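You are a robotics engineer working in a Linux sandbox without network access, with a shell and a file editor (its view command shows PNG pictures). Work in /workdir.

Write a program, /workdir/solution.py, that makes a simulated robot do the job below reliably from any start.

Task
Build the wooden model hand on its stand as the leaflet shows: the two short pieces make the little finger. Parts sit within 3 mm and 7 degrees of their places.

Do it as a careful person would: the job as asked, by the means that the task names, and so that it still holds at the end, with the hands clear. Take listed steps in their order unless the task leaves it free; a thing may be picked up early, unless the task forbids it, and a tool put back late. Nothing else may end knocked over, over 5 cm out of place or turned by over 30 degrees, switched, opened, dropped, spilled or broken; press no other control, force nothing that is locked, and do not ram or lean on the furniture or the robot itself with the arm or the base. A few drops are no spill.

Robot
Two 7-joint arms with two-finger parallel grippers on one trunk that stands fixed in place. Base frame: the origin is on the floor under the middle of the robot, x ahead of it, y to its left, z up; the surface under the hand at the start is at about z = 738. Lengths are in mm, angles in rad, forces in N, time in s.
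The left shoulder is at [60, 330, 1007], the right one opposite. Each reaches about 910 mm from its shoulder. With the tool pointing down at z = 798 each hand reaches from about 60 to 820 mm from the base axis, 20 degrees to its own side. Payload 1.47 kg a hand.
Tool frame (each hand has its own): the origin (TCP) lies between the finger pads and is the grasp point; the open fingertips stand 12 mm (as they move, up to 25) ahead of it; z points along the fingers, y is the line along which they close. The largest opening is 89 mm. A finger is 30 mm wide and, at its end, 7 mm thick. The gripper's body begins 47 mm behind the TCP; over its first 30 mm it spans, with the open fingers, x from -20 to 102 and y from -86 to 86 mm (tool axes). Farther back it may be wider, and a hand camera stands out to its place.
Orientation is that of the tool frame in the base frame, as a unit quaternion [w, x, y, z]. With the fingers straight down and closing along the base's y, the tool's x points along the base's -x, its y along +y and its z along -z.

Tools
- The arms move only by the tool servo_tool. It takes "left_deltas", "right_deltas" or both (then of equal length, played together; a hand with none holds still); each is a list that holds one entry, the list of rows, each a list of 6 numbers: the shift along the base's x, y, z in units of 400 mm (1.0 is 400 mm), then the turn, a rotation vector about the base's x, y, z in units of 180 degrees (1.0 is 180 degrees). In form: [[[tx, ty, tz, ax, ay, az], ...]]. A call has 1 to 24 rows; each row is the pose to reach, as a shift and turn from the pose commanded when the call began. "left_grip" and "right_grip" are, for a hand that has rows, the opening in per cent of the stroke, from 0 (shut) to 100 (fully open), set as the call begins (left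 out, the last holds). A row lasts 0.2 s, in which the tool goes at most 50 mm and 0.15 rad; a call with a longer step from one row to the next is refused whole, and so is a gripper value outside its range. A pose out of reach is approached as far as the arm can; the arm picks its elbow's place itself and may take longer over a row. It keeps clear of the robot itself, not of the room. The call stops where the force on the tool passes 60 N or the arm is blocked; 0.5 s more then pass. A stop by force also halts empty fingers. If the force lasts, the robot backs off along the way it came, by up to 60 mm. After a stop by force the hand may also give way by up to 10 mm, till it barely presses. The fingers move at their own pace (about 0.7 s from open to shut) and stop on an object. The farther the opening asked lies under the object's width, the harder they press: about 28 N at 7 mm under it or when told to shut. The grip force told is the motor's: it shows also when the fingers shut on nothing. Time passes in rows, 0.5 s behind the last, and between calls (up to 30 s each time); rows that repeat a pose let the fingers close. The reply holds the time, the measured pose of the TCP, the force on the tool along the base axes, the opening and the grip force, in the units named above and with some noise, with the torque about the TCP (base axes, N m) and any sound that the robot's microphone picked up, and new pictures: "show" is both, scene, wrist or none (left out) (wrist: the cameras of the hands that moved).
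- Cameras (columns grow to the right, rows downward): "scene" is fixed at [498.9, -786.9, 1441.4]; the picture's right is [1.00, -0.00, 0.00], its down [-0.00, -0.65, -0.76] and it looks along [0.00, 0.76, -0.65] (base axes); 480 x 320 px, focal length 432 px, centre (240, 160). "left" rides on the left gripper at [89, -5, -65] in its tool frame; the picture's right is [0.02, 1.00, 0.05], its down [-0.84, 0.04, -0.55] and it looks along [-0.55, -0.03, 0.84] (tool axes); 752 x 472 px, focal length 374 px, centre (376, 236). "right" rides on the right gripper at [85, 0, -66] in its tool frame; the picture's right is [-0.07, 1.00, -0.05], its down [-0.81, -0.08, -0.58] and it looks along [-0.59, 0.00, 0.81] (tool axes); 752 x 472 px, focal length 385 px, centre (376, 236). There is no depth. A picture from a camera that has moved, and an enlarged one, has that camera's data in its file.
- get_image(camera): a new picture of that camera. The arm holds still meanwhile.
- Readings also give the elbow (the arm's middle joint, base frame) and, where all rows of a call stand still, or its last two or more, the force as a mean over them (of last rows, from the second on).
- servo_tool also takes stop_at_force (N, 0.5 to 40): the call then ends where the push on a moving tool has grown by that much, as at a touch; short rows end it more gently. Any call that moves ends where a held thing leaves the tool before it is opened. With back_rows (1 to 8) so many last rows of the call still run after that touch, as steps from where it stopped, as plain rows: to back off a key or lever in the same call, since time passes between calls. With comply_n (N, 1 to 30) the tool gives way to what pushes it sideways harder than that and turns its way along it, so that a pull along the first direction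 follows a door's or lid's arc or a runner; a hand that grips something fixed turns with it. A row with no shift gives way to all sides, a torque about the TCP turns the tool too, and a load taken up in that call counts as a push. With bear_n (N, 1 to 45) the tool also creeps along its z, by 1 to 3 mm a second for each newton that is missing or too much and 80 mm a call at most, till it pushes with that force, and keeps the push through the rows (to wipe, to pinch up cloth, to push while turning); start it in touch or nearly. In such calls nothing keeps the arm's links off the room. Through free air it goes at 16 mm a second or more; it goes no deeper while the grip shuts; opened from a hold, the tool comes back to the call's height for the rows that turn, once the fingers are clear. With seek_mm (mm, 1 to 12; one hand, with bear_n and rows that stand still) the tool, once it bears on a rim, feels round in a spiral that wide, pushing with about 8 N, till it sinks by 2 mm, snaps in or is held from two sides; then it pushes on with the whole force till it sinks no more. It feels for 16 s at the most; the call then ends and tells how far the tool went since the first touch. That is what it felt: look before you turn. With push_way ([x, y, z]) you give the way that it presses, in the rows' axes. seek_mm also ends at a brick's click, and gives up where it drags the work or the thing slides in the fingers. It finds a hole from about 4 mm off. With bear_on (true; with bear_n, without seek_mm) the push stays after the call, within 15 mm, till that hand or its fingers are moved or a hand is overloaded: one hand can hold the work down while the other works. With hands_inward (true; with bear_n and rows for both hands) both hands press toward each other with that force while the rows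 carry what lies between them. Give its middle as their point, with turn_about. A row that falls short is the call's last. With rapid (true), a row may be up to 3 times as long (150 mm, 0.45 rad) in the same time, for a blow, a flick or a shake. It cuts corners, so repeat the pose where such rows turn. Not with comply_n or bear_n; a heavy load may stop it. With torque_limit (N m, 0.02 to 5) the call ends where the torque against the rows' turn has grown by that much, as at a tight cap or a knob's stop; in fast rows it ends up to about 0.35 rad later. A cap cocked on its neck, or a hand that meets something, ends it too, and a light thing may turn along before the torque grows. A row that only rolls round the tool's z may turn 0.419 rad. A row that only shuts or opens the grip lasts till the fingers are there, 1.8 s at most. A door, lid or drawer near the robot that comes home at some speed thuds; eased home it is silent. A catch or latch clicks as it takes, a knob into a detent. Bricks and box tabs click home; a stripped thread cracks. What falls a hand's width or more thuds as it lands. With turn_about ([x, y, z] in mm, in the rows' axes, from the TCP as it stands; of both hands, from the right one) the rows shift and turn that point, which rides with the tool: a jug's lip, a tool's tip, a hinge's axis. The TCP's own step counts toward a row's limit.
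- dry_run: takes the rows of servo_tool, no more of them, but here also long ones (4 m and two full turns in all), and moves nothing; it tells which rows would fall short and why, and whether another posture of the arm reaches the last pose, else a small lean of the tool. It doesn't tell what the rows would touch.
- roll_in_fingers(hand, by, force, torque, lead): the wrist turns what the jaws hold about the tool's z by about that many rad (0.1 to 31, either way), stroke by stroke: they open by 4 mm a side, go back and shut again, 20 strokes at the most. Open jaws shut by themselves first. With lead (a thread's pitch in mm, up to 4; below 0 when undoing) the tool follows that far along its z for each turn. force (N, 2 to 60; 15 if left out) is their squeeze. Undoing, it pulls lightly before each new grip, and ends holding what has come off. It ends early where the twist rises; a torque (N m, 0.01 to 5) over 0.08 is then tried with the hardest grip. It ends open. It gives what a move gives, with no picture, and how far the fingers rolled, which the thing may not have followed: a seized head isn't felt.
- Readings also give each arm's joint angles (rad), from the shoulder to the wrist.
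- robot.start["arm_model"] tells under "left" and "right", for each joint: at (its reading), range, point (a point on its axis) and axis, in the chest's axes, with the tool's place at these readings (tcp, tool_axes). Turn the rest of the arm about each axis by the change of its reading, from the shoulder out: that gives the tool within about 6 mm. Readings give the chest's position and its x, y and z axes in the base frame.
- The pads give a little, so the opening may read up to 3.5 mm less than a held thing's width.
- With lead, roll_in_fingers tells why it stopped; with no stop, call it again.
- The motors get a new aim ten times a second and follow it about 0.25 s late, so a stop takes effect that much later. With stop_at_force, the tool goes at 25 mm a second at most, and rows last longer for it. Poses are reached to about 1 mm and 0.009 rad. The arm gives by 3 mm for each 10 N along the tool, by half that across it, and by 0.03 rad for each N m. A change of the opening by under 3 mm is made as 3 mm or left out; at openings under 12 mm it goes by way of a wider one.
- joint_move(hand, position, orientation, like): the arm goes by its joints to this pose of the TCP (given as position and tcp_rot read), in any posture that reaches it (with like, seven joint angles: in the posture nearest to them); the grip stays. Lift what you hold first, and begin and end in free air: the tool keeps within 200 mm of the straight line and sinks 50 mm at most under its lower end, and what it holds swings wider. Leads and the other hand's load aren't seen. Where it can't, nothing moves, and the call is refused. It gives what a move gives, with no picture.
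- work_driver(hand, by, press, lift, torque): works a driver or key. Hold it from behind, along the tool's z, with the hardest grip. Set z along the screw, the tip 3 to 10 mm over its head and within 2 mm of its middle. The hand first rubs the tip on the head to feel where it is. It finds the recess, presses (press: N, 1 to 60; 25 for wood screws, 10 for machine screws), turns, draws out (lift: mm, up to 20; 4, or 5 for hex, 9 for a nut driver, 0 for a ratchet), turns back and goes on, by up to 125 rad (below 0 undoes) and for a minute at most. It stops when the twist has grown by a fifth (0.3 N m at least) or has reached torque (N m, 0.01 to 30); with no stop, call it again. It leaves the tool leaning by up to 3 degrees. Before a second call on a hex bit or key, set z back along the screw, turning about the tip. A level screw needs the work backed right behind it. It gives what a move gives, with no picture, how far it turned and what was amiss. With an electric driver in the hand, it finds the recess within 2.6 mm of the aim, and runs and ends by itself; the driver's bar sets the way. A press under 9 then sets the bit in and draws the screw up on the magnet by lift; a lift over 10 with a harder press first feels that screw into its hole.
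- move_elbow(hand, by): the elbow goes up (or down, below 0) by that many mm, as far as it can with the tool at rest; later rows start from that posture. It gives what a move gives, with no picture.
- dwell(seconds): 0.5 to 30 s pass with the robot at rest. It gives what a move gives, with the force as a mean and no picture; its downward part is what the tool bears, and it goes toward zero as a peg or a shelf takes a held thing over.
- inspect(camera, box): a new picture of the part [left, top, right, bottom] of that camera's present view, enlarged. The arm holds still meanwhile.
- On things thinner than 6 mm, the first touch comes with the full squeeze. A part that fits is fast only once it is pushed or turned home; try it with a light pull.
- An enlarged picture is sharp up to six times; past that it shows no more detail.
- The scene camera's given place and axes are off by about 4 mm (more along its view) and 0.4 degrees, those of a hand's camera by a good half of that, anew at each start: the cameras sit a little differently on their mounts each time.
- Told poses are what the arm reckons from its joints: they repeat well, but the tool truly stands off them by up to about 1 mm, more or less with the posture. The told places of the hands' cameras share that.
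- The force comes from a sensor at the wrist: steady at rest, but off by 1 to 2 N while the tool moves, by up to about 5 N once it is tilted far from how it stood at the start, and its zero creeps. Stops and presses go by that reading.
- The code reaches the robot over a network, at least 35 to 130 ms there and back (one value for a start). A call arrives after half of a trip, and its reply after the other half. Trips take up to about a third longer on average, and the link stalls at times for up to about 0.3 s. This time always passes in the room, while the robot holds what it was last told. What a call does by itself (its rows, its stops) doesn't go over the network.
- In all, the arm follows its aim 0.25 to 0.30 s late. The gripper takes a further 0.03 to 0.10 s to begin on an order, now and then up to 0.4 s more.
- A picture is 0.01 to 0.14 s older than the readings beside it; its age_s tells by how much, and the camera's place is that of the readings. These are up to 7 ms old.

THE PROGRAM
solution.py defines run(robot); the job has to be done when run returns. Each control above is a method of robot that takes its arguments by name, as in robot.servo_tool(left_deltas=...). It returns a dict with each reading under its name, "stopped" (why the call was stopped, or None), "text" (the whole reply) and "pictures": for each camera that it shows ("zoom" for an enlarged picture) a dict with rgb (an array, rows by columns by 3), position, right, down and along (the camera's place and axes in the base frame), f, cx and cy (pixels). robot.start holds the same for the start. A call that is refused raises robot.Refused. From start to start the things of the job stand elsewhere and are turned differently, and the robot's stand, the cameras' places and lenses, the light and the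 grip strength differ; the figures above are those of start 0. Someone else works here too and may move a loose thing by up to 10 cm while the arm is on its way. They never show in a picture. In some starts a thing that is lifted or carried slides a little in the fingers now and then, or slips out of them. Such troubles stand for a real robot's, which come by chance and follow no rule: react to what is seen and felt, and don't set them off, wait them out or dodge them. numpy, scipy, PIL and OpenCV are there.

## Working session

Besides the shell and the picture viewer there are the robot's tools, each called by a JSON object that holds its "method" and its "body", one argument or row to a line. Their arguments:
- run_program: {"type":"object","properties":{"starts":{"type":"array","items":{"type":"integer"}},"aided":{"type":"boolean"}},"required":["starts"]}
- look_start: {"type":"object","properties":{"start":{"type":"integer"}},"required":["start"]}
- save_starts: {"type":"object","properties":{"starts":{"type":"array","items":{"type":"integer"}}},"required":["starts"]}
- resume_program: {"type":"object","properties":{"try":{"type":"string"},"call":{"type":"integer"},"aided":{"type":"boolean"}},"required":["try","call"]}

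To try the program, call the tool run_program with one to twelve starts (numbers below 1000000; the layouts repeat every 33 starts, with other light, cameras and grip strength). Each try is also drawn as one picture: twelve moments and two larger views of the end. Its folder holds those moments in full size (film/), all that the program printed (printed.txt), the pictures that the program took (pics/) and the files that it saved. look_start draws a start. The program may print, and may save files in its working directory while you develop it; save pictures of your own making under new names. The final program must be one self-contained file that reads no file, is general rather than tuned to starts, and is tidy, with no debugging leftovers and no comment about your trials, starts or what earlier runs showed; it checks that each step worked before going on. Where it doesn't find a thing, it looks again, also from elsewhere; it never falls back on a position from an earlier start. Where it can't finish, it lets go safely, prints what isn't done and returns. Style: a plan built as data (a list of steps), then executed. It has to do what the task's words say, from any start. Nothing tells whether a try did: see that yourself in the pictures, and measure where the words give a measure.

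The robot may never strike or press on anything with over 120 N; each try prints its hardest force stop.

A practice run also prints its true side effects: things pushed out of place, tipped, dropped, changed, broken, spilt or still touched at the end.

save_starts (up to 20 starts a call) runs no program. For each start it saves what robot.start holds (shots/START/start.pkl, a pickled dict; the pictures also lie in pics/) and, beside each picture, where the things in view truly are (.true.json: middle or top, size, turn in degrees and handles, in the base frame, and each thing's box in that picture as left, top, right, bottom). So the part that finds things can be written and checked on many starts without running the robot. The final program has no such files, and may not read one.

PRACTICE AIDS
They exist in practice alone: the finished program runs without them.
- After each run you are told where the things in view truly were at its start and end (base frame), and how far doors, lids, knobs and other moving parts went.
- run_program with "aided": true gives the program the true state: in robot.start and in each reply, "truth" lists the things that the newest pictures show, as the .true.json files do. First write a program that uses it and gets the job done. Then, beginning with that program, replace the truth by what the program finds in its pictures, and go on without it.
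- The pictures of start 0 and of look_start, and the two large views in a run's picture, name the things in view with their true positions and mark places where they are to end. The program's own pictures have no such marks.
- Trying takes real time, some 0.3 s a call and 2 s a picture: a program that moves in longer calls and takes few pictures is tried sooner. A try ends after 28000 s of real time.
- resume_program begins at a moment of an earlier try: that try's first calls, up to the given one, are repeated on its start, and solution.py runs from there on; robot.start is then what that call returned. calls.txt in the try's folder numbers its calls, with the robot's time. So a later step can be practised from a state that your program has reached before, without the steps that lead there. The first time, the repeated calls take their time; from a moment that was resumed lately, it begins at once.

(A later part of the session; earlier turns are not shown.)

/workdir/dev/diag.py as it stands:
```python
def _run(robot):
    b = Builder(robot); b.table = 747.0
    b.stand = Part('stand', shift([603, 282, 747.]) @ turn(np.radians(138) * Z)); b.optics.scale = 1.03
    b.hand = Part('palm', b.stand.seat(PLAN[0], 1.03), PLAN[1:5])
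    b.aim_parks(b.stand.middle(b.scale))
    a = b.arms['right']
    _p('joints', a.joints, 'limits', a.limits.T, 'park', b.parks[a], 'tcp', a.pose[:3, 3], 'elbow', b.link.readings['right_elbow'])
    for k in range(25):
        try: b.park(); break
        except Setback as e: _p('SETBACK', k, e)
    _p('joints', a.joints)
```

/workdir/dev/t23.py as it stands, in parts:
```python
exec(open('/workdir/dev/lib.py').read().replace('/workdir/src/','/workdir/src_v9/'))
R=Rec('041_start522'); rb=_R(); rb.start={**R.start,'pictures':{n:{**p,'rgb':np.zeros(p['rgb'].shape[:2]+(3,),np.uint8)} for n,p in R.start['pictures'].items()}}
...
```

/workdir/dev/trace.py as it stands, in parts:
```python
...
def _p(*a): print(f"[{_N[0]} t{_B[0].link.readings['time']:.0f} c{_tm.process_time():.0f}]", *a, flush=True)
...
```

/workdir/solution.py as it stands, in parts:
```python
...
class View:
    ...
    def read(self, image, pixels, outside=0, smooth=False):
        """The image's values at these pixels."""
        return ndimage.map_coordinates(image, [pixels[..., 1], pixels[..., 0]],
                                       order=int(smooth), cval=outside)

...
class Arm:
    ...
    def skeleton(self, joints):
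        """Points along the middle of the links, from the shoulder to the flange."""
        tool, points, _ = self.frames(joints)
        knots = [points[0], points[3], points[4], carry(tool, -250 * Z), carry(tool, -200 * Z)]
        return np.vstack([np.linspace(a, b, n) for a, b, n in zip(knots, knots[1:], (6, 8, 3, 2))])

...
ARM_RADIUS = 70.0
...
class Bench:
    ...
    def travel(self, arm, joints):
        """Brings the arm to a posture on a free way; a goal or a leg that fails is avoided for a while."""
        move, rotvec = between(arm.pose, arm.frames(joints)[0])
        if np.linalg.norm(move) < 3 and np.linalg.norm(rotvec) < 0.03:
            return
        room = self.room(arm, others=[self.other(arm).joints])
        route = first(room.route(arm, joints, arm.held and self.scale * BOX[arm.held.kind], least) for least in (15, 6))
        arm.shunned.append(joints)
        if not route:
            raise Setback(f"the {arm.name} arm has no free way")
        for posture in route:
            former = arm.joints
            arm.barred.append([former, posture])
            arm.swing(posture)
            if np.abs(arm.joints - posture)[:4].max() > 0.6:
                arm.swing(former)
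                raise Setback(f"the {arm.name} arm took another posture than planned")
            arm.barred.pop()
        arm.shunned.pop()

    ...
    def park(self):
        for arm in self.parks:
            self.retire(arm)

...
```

{"method": "run_program", "body": {
  "starts": [522,533,541,544,548,553,556]
}}

```text
start 522: the program ran to its end; ended at 668 s after 460 calls; force stops 0; side effects: none; picture: runs/042_start522/film.png
truly, at the start (base frame, mm): wrist stand middle [575.0, 240.0, 780.0], turned -40.0 degrees; wooden palm middle [720.0, 61.0, 797.0], turned -125.0 degrees; long finger joint middle [405.0, 447.0, 773.0], turned 17.0 degrees; long fingertip middle [682.0, 152.0, 774.0], turned -162.0 degrees; long finger joint middle [470.0, 172.0, 773.0], turned -49.0 degrees; long fingertip middle [330.0, 231.0, 774.0], turned -103.0 degrees; long finger joint middle [387.0, 249.0, 785.0], turned 156.0 degrees; long fingertip middle [614.0, 68.0, 774.0], turned -58.0 degrees; short finger joint middle [539.0, 350.0, 767.0], turned 87.0 degrees; short fingertip middle [303.0, 279.0, 767.0], turned -167.0 degrees; thick thumb middle [485.0, 139.0, 777.0], turned -24.0 degrees; peg board middle [434.0, 327.0, 758.0], turned -32.0 degrees; door lever middle [360.0, 949.0, 1029.0], turned to -0.0 degrees (shut 0.0, open 40.0); grooved post middle [851.0, 23.0, 831.0], turned -20.0 degrees
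truly, at the end (base frame, mm): wrist stand middle [575.0, 240.0, 780.0], turned -40.0 degrees; wooden palm middle [569.0, 245.0, 845.0], turned -40.0 degrees; long finger joint middle [584.0, 232.0, 901.0], turned -68.0 degrees; long fingertip middle [567.0, 247.0, 942.0], turned 143.0 degrees; long finger joint middle [567.0, 247.0, 905.0], turned -74.0 degrees; long fingertip middle [584.0, 232.0, 938.0], turned 76.0 degrees; long finger joint middle [549.0, 261.0, 900.0], turned 130.0 degrees; long fingertip middle [550.0, 261.0, 937.0], turned -53.0 degrees; short finger joint middle [601.0, 218.0, 889.0], turned 17.0 degrees; short fingertip middle [601.0, 218.0, 913.0], turned -13.0 degrees; thick thumb middle [522.0, 284.0, 856.0], turned 34.0 degrees; peg board middle [434.0, 327.0, 758.0], turned -32.0 degrees; light switch rocker middle [690.0, 701.0, 1201.0], turned to 7.0 degrees (shut -7.0, open 7.0); leaflet middle [743.0, 462.0, 883.0], turned -29.0 degrees
truly, parts that move: door lever turns from 0 (shut) to 40 (open) degrees: -0 at the start, -0 to -0 on the way, -0 at the end; light switch rocker turns from -7 (shut) to 7 (open) degrees: 7 at the start, 7 to 7 on the way, 7 at the end

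start 533: the program ran to its end; ended at 527 s after 360 calls; force stops 0; side effects: none; picture: runs/042_start533/film.png
truly, at the start (base frame, mm): wrist stand middle [769.0, 13.0, 769.0], turned -52.0 degrees; wooden palm middle [614.0, -112.0, 786.0], turned 153.0 degrees; long finger joint middle [503.0, 190.0, 762.0], turned -150.0 degrees; long fingertip middle [440.0, 126.0, 763.0], turned -80.0 degrees; long finger joint middle [676.0, -28.0, 762.0], turned -23.0 degrees; long fingertip middle [570.0, 276.0, 763.0], turned -29.0 degrees; long finger joint middle [666.0, 222.0, 762.0], turned 49.0 degrees; long fingertip middle [753.0, 147.0, 763.0], turned 144.0 degrees; short finger joint middle [585.0, 170.0, 768.0], turned -123.0 degrees; short fingertip middle [611.0, 297.0, 756.0], turned -100.0 degrees; thick thumb middle [669.0, -179.0, 766.0], turned 14.0 degrees; peg board middle [549.0, 100.0, 748.0], turned -51.0 degrees
truly, at the end (base frame, mm): wrist stand middle [769.0, 13.0, 769.0], turned -52.0 degrees; wooden palm middle [774.0, 7.0, 831.0], turned 127.0 degrees; long finger joint middle [762.0, 22.0, 886.0], turned 142.0 degrees; long fingertip middle [762.0, 22.0, 922.0], turned -148.0 degrees; long finger joint middle [776.0, 5.0, 890.0], turned -45.0 degrees; long fingertip middle [789.0, -13.0, 921.0], turned -8.0 degrees; long finger joint middle [789.0, -13.0, 885.0], turned 41.0 degrees; long fingertip middle [776.0, 4.0, 926.0], turned 106.0 degrees; short finger joint middle [750.0, 39.0, 874.0], turned -160.0 degrees; short fingertip middle [750.0, 39.0, 897.0], turned -154.0 degrees; thick thumb middle [809.0, -40.0, 842.0], turned 48.0 degrees; door lever middle [618.0, 753.0, 1019.0], turned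 to -0.0 degrees (shut 0.0, open 40.0)
truly, parts that move: door lever turns from 0 (shut) to 40 (open) degrees: -0 at the start, -0 to -0 on the way, -0 at the end; light switch rocker turns from -7 (shut) to 7 (open) degrees: 7 at the start, 7 to 7 on the way, 7 at the end

start 541: the program ran to its end; ended at 614 s after 364 calls; force stops 0; side effects: none; picture: runs/042_start541/film.png
truly, at the start (base frame, mm): wrist stand middle [687.0, -68.0, 778.0], turned -103.0 degrees; wooden palm middle [653.0, -279.0, 795.0], turned 115.0 degrees; long finger joint middle [643.0, -163.0, 770.0], turned 134.0 degrees; long fingertip middle [509.0, -74.0, 771.0], turned -44.0 degrees; long finger joint middle [506.0, -14.0, 770.0], turned -24.0 degrees; long fingertip middle [528.0, 84.0, 784.0], turned 141.0 degrees; long finger joint middle [441.0, 28.0, 770.0], turned 147.0 degrees; long fingertip middle [597.0, -114.0, 771.0], turned 120.0 degrees; short finger joint middle [605.0, 214.0, 776.0], turned 163.0 degrees; short fingertip middle [559.0, 246.0, 764.0], turned 50.0 degrees; thick thumb middle [488.0, -120.0, 775.0], turned 62.0 degrees; peep sight middle [673.0, -382.0, 766.0], turned 25.0 degrees; peg board middle [538.0, 135.0, 755.0], turned -53.0 degrees; grooved post middle [828.0, -365.0, 828.0], turned -46.0 degrees; grooved post middle [873.0, -322.0, 828.0], turned -46.0 degrees; post holder middle [873.0, -322.0, 756.0], turned -46.0 degrees
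truly, at the end (base frame, mm): wrist stand middle [687.0, -68.0, 778.0], turned -103.0 degrees; wooden palm middle [689.0, -60.0, 844.0], turned -103.0 degrees; long finger joint middle [685.0, -79.0, 902.0], turned -164.0 degrees; long fingertip middle [696.0, -34.0, 939.0], turned -57.0 degrees; long finger joint middle [695.0, -34.0, 901.0], turned -21.0 degrees; long fingertip middle [685.0, -79.0, 940.0], turned -157.0 degrees; long finger joint middle [690.0, -56.0, 907.0], turned -151.0 degrees; long fingertip middle [690.0, -56.0, 945.0], turned -163.0 degrees; short finger joint middle [680.0, -101.0, 890.0], turned -149.0 degrees; short fingertip middle [680.0, -102.0, 914.0], turned 126.0 degrees; thick thumb middle [704.0, 1.0, 856.0], turned 80.0 degrees; peep sight middle [673.0, -382.0, 766.0], turned 25.0 degrees; door lever middle [745.0, 718.0, 1026.0], turned to -0.0 degrees (shut 0.0, open 40.0)
truly, parts that move: light switch rocker turns from -7 (shut) to 7 (open) degrees: 7 at the start, 7 to 7 on the way, 7 at the end; door lever turns from 0 (shut) to 40 (open) degrees: -0 at the start, -0 to -0 on the way, -0 at the end

start 544: the program ran to its end; ended at 705 s after 429 calls; force stops 0; side effects: none; picture: runs/042_start544/film.png
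truly, at the start (base frame, mm): wrist stand middle [710.0, 64.0, 775.0], turned 67.0 degrees; wooden palm middle [862.0, -56.0, 790.0], turned 37.0 degrees; long finger joint middle [481.0, 149.0, 779.0], turned -98.0 degrees; long fingertip middle [498.0, -31.0, 769.0], turned -5.0 degrees; long finger joint middle [580.0, 118.0, 768.0], turned 6.0 degrees; long fingertip middle [445.0, 42.0, 769.0], turned -164.0 degrees; long finger joint middle [656.0, 226.0, 768.0], turned 98.0 degrees; long fingertip middle [568.0, -84.0, 769.0], turned 126.0 degrees; short finger joint middle [616.0, 93.0, 762.0], turned 76.0 degrees; short fingertip middle [462.0, 233.0, 762.0], turned 174.0 degrees; thick thumb middle [661.0, -50.0, 772.0], turned 48.0 degrees; peg board middle [524.0, 171.0, 754.0], turned -23.0 degrees; grooved post middle [933.0, -107.0, 828.0], turned -69.0 degrees
truly, at the end (base frame, mm): wrist stand middle [710.0, 64.0, 775.0], turned 67.0 degrees; wooden palm middle [713.0, 70.0, 834.0], turned -112.0 degrees; long finger joint middle [715.0, 73.0, 890.0], turned -45.0 degrees; long fingertip middle [715.0, 73.0, 925.0], turned -3.0 degrees; long finger joint middle [707.0, 54.0, 887.0], turned -16.0 degrees; long fingertip middle [707.0, 53.0, 921.0], turned -111.0 degrees; long finger joint middle [723.0, 93.0, 886.0], turned 46.0 degrees; long fingertip middle [723.0, 93.0, 920.0], turned 104.0 degrees; short finger joint middle [699.0, 35.0, 875.0], turned 113.0 degrees; short fingertip middle [699.0, 35.0, 897.0], turned -178.0 degrees; thick thumb middle [734.0, 122.0, 845.0], turned 122.0 degrees; door lever middle [440.0, 773.0, 1026.0], turned to -0.0 degrees (shut 0.0, open 40.0); light switch rocker middle [774.0, 529.0, 1198.0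], turned to 7.0 degrees (shut -7.0, open 7.0); leaflet middle [767.0, 339.0, 871.0], turned -31.0 degrees
truly, parts that move: door lever turns from 0 (shut) to 40 (open) degrees: -0 at the start, -0 to -0 on the way, -0 at the end; light switch rocker turns from -7 (shut) to 7 (open) degrees: 7 at the start, 7 to 7 on the way, 7 at the end

start 548: the program ran to its end; ended at 508 s after 353 calls; force stops 0; side effects: none; picture: runs/042_start548/film.png
truly, at the start (base frame, mm): wrist stand middle [606.0, 148.0, 760.0], turned -53.0 degrees; wooden palm middle [688.0, 24.0, 776.0], turned -117.0 degrees; long finger joint middle [575.0, -22.0, 753.0], turned -59.0 degrees; long fingertip middle [532.0, 252.0, 754.0], turned -13.0 degrees; long finger joint middle [661.0, 254.0, 753.0], turned -155.0 degrees; long fingertip middle [470.0, 136.0, 754.0], turned 143.0 degrees; long finger joint middle [280.0, 208.0, 753.0], turned -40.0 degrees; long fingertip middle [425.0, 87.0, 754.0], turned -3.0 degrees; short finger joint middle [692.0, 133.0, 747.0], turned -102.0 degrees; short fingertip middle [397.0, 247.0, 759.0], turned -177.0 degrees; thick thumb middle [733.0, 214.0, 757.0], turned 74.0 degrees; peg board middle [416.0, 241.0, 739.0], turned -28.0 degrees; grooved post middle [799.0, -57.0, 813.0], turned -60.0 degrees; leaflet middle [813.0, 360.0, 858.0], turned -36.0 degrees; peep sight middle [805.0, -137.0, 753.0], turned 33.0 degrees; grooved post middle [853.0, -27.0, 813.0], turned -60.0 degrees
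truly, at the end (base frame, mm): wrist stand middle [606.0, 148.0, 760.0], turned -53.0 degrees; wooden palm middle [601.0, 153.0, 821.0], turned -52.0 degrees; long finger joint middle [599.0, 156.0, 879.0], turned -81.0 degrees; long fingertip middle [613.0, 139.0, 910.0], turned -66.0 degrees; long finger joint middle [586.0, 173.0, 874.0], turned 152.0 degrees; long fingertip middle [587.0, 173.0, 909.0], turned 121.0 degrees; long finger joint middle [613.0, 139.0, 875.0], turned 144.0 degrees; long fingertip middle [599.0, 156.0, 914.0], turned -25.0 degrees; short finger joint middle [625.0, 122.0, 863.0], turned -125.0 degrees; short fingertip middle [625.0, 122.0, 886.0], turned 145.0 degrees; thick thumb middle [566.0, 200.0, 832.0], turned 59.0 degrees; light switch rocker middle [689.0, 640.0, 1183.0], turned to 7.0 degrees (shut -7.0, open 7.0); peg board middle [416.0, 241.0, 739.0], turned -28.0 degrees
truly, parts that move: light switch rocker turns from -7 (shut) to 7 (open) degrees: 7 at the start, 7 to 7 on the way, 7 at the end; door lever turns from 0 (shut) to 40 (open) degrees: -0 at the start, -0 to -0 on the way, -0 at the end

start 553: the program ran to its end; ended at 614 s after 393 calls; force stops 0; side effects: none; picture: runs/042_start553/film.png
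truly, at the start (base frame, mm): wrist stand middle [700.0, 2.0, 763.0], turned -120.0 degrees; wooden palm middle [578.0, -174.0, 780.0], turned 121.0 degrees; long finger joint middle [540.0, 4.0, 756.0], turned 6.0 degrees; long fingertip middle [786.0, -90.0, 757.0], turned -149.0 degrees; long finger joint middle [562.0, 208.0, 756.0], turned 21.0 degrees; long fingertip middle [564.0, -87.0, 757.0], turned -35.0 degrees; long finger joint middle [403.0, -11.0, 756.0], turned 131.0 degrees; long fingertip middle [458.0, -52.0, 757.0], turned -69.0 degrees; short finger joint middle [609.0, 229.0, 750.0], turned -25.0 degrees; short fingertip middle [578.0, -13.0, 751.0], turned 85.0 degrees; thick thumb middle [674.0, -167.0, 760.0], turned 114.0 degrees; peg board middle [544.0, 92.0, 742.0], turned -56.0 degrees
truly, at the end (base frame, mm): wrist stand middle [700.0, 2.0, 763.0], turned -120.0 degrees; wooden palm middle [704.0, 9.0, 825.0], turned -121.0 degrees; long finger joint middle [694.0, -7.0, 880.0], turned -9.0 degrees; long fingertip middle [705.0, 12.0, 919.0], turned -104.0 degrees; long finger joint middle [717.0, 31.0, 879.0], turned -70.0 degrees; long fingertip middle [695.0, -7.0, 915.0], turned 9.0 degrees; long finger joint middle [705.0, 12.0, 884.0], turned 115.0 degrees; long fingertip middle [717.0, 31.0, 914.0], turned -84.0 degrees; short finger joint middle [684.0, -25.0, 868.0], turned 5.0 degrees; short fingertip middle [683.0, -25.0, 891.0], turned 114.0 degrees; thick thumb middle [734.0, 59.0, 836.0], turned 120.0 degrees; door lever middle [735.0, 688.0, 1013.0], turned to -0.0 degrees (shut 0.0, open 40.0); peep sight middle [711.0, -450.0, 755.0], turned -67.0 degrees
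truly, parts that move: door lever turns from 0 (shut) to 40 (open) degrees: -0 at the start, -0 to -0 on the way, -0 at the end; light switch rocker turns from -7 (shut) to 7 (open) degrees: 7 at the start, 7 to 7 on the way, 7 at the end

start 556: the program ran to its end; ended at 577 s after 378 calls; force stops 0; side effects: none; picture: runs/042_start556/film.png
truly, at the start (base frame, mm): wrist stand middle [716.0, -100.0, 771.0], turned 77.0 degrees; wooden palm middle [717.0, -372.0, 787.0], turned 86.0 degrees; long finger joint middle [624.0, -279.0, 764.0], turned -159.0 degrees; long fingertip middle [572.0, -101.0, 765.0], turned 139.0 degrees; long finger joint middle [444.0, -84.0, 764.0], turned -21.0 degrees; long fingertip middle [598.0, 174.0, 765.0], turned -6.0 degrees; long finger joint middle [745.0, -214.0, 764.0], turned -126.0 degrees; long fingertip middle [628.0, 117.0, 765.0], turned 24.0 degrees; short finger joint middle [693.0, -308.0, 758.0], turned 174.0 degrees; short fingertip middle [501.0, -72.0, 770.0], turned -165.0 degrees; thick thumb middle [584.0, -187.0, 768.0], turned 51.0 degrees; peg board middle [539.0, 15.0, 750.0], turned -52.0 degrees; peep sight middle [793.0, -433.0, 763.0], turned -35.0 degrees; grooved post middle [826.0, -357.0, 823.0], turned -70.0 degrees
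truly, at the end (base frame, mm): wrist stand middle [716.0, -100.0, 771.0], turned 77.0 degrees; wooden palm middle [718.0, -93.0, 831.0], turned -103.0 degrees; long finger joint middle [713.0, -111.0, 884.0], turned -83.0 degrees; long fingertip middle [713.0, -111.0, 919.0], turned 171.0 degrees; long finger joint middle [723.0, -69.0, 883.0], turned -35.0 degrees; long fingertip middle [723.0, -69.0, 918.0], turned -34.0 degrees; long finger joint middle [719.0, -90.0, 888.0], turned -64.0 degrees; long fingertip middle [719.0, -90.0, 923.0], turned 57.0 degrees; short finger joint middle [709.0, -131.0, 873.0], turned -110.0 degrees; short fingertip middle [709.0, -131.0, 896.0], turned -178.0 degrees; thick thumb middle [731.0, -37.0, 842.0], turned 34.0 degrees; door lever middle [650.0, 640.0, 1022.0], turned to -0.0 degrees (shut 0.0, open 40.0); door middle [453.0, 851.0, 1000.0], turned to 0.0 degrees (shut 0.0, open 100.0)
truly, parts that move: door lever turns from 0 (shut) to 40 (open) degrees: -0 at the start, -0 to -0 on the way, -0 at the end; door turns from 0 (shut) to 100 (open) degrees: 0 at the start, 0 to 0 on the way, 0 at the end
```

```bash
cd /workdir && for d in runs/042_*; do echo $d watchT $(grep -c "watch .* True" $d/printed.txt) watchF $(grep -c "watch .* False" $d/printed.txt) refused $(grep -c REFUSED $d/printed.txt) notes $(grep NOTE $d/printed.txt | awk '{if($5>a)a=$5; if($7>b)b=$7} END{print a,b}'); grep -E "DEVIATED|^[A-Za-z]" $d/printed.txt | cut -c1-170; done
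```

```text
runs/042_start522 watchT 4 watchF 0 refused 0 notes 0.8 2.8
[7 t15 c2]   DEVIATED right [-0.32 -0.03 -0.    1.75  0.81  2.   -1.87] [ 0.02 -0.04 -0.33  1.75  0.81  1.99 -1.86]
[17 t24 c2]   DEVIATED left [ 0.14 -0.02 -0.    1.88 -0.01  0.79  0.14] [-0.16 -0.03  0.29  1.89  0.01  0.78  0.12]
ring finger's tip: the long tip is no longer in the fingers
ring finger's tip: the long tip is no longer where it was
The hand is built.
runs/042_start533 watchT 2 watchF 0 refused 0 notes 0.8 0.6
The hand is built.
runs/042_start541 watchT 4 watchF 0 refused 1 notes 0.7 1.2
The hand is built.
runs/042_start544 watchT 6 watchF 0 refused 1 notes 0.8 0.6
[51 t118 c46]   DEVIATED left [ 0.42  0.   -0.    2.19  0.    0.95 -1.28] [ 0.15  0.01  0.27  2.19  0.    0.95 -1.28]
The hand is built.
runs/042_start548 watchT 2 watchF 0 refused 0 notes 0.9 1.8
The hand is built.
runs/042_start553 watchT 4 watchF 0 refused 2 notes 0.7 0.7
The hand is built.
runs/042_start556 watchT 3 watchF 0 refused 0 notes 1.0 1.8
The hand is built.
```

```bash
cd /workdir && python3 - <<'E'
import sys
sys.path.insert(0,'/workdir/dev'); from ed import sub
sub('g',('''            if np.abs(arm.joints - posture)[:4].max() > 0.6:
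''','''            if np.abs(arm.skeleton(arm.joints) - arm.skeleton(posture)).max() > ARM_RADIUS:
'''))
s=open('/workdir/dev/diag.py').read()
s=s[:s.index("    _p('joints'")]+'''    b.park(); _p('parked', a.joints)
    try: b.travel(a, np.array([0.97, 0.78, 0.02, 2.13, 0.22, -1.37, 0.19]))
    except Setback as e: _p('SETBACK', e)
    _p('after', a.joints)
    b.park(); _p('parked', a.joints)
'''
open('/workdir/dev/diag.py','w').write(s)
E
cat src/[a-h]_*.py dev/trace.py dev/diag.py > solution.py; python3 -c "import solution"
```

```text
(no output)
```

{"method": "resume_program", "body": {
  "try": "039_start522",
  "call": 227
}}

```text
start 522: the program ran to its end; ended at 394 s after 8 calls; force stops 0; side effects: none; picture: runs/043_start522/film.png
truly, at the start (base frame, mm): wrist stand middle [575.0, 240.0, 780.0], turned -40.0 degrees; wooden palm middle [720.0, 61.0, 797.0], turned -125.0 degrees; long finger joint middle [405.0, 447.0, 773.0], turned 17.0 degrees; long fingertip middle [682.0, 152.0, 774.0], turned -162.0 degrees; long finger joint middle [470.0, 172.0, 773.0], turned -49.0 degrees; long fingertip middle [330.0, 231.0, 774.0], turned -103.0 degrees; long finger joint middle [387.0, 249.0, 785.0], turned 156.0 degrees; long fingertip middle [614.0, 68.0, 774.0], turned -58.0 degrees; short finger joint middle [539.0, 350.0, 767.0], turned 87.0 degrees; short fingertip middle [303.0, 279.0, 767.0], turned -167.0 degrees; thick thumb middle [485.0, 139.0, 777.0], turned -24.0 degrees; peg board middle [434.0, 327.0, 758.0], turned -32.0 degrees; door lever middle [360.0, 949.0, 1029.0], turned to -0.0 degrees (shut 0.0, open 40.0); grooved post middle [851.0, 23.0, 831.0], turned -20.0 degrees
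truly, at the end (base frame, mm): wrist stand middle [603.0, 282.0, 780.0], turned -42.0 degrees; wooden palm middle [608.0, 277.0, 845.0], turned 138.0 degrees; long finger joint middle [405.0, 447.0, 773.0], turned 17.0 degrees; long fingertip middle [682.0, 152.0, 774.0], turned -162.0 degrees; long finger joint middle [611.0, 275.0, 905.0], turned 105.0 degrees; long fingertip middle [330.0, 231.0, 774.0], turned -103.0 degrees; long finger joint middle [628.0, 260.0, 900.0], turned -55.0 degrees; long fingertip middle [614.0, 68.0, 774.0], turned -58.0 degrees; short finger joint middle [539.0, 350.0, 767.0], turned 87.0 degrees; short fingertip middle [303.0, 279.0, 767.0], turned -167.0 degrees; thick thumb middle [654.0, 236.0, 856.0], turned 33.0 degrees; peg board middle [434.0, 327.0, 758.0], turned -32.0 degrees; light switch rocker middle [690.0, 701.0, 1201.0], turned to 7.0 degrees (shut -7.0, open 7.0); leaflet middle [743.0, 462.0, 883.0], turned -29.0 degrees
truly, parts that move: door lever turns from 0 (shut) to 40 (open) degrees: -0 at the start, -0 to -0 on the way, -0 at the end; light switch rocker turns from -7 (shut) to 7 (open) degrees: 7 at the start, 7 to 7 on the way, 7 at the end
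```

```bash
cd /workdir && grep -v '^$' $(ls -d runs/*_start522 | tail -1)/printed.txt | cut -c1-160 | head -12; rm -rf src_v10; cp -r src src_v10; cat src/[a-h]_*.py > solution.py; python3 -c "import solution"; md5sum solution.py
```

```text
[1 t380 c2] parked [-0.75 -0.19 -0.09  2.35  1.25  1.92 -1.86]
[3 t388 c2]   DEVIATED right [ 0.97  0.78  0.02  2.13  0.22 -1.37  0.19] [ 2.03  1.84 -1.51  2.26  0.19 -0.99  1.96]
[4 t391 c2] SETBACK the right arm took another posture than planned
[4 t391 c2] after [ 0.5   0.39 -0.13  2.21  0.56 -0.21 -0.47]
[5 t394 c2] parked [-0.75 -0.18 -0.09  2.35  1.25  1.92 -1.86]
[5 t394 c2] END
b74a2c6bf669f15c02cc9044aecd15d0  solution.py
```

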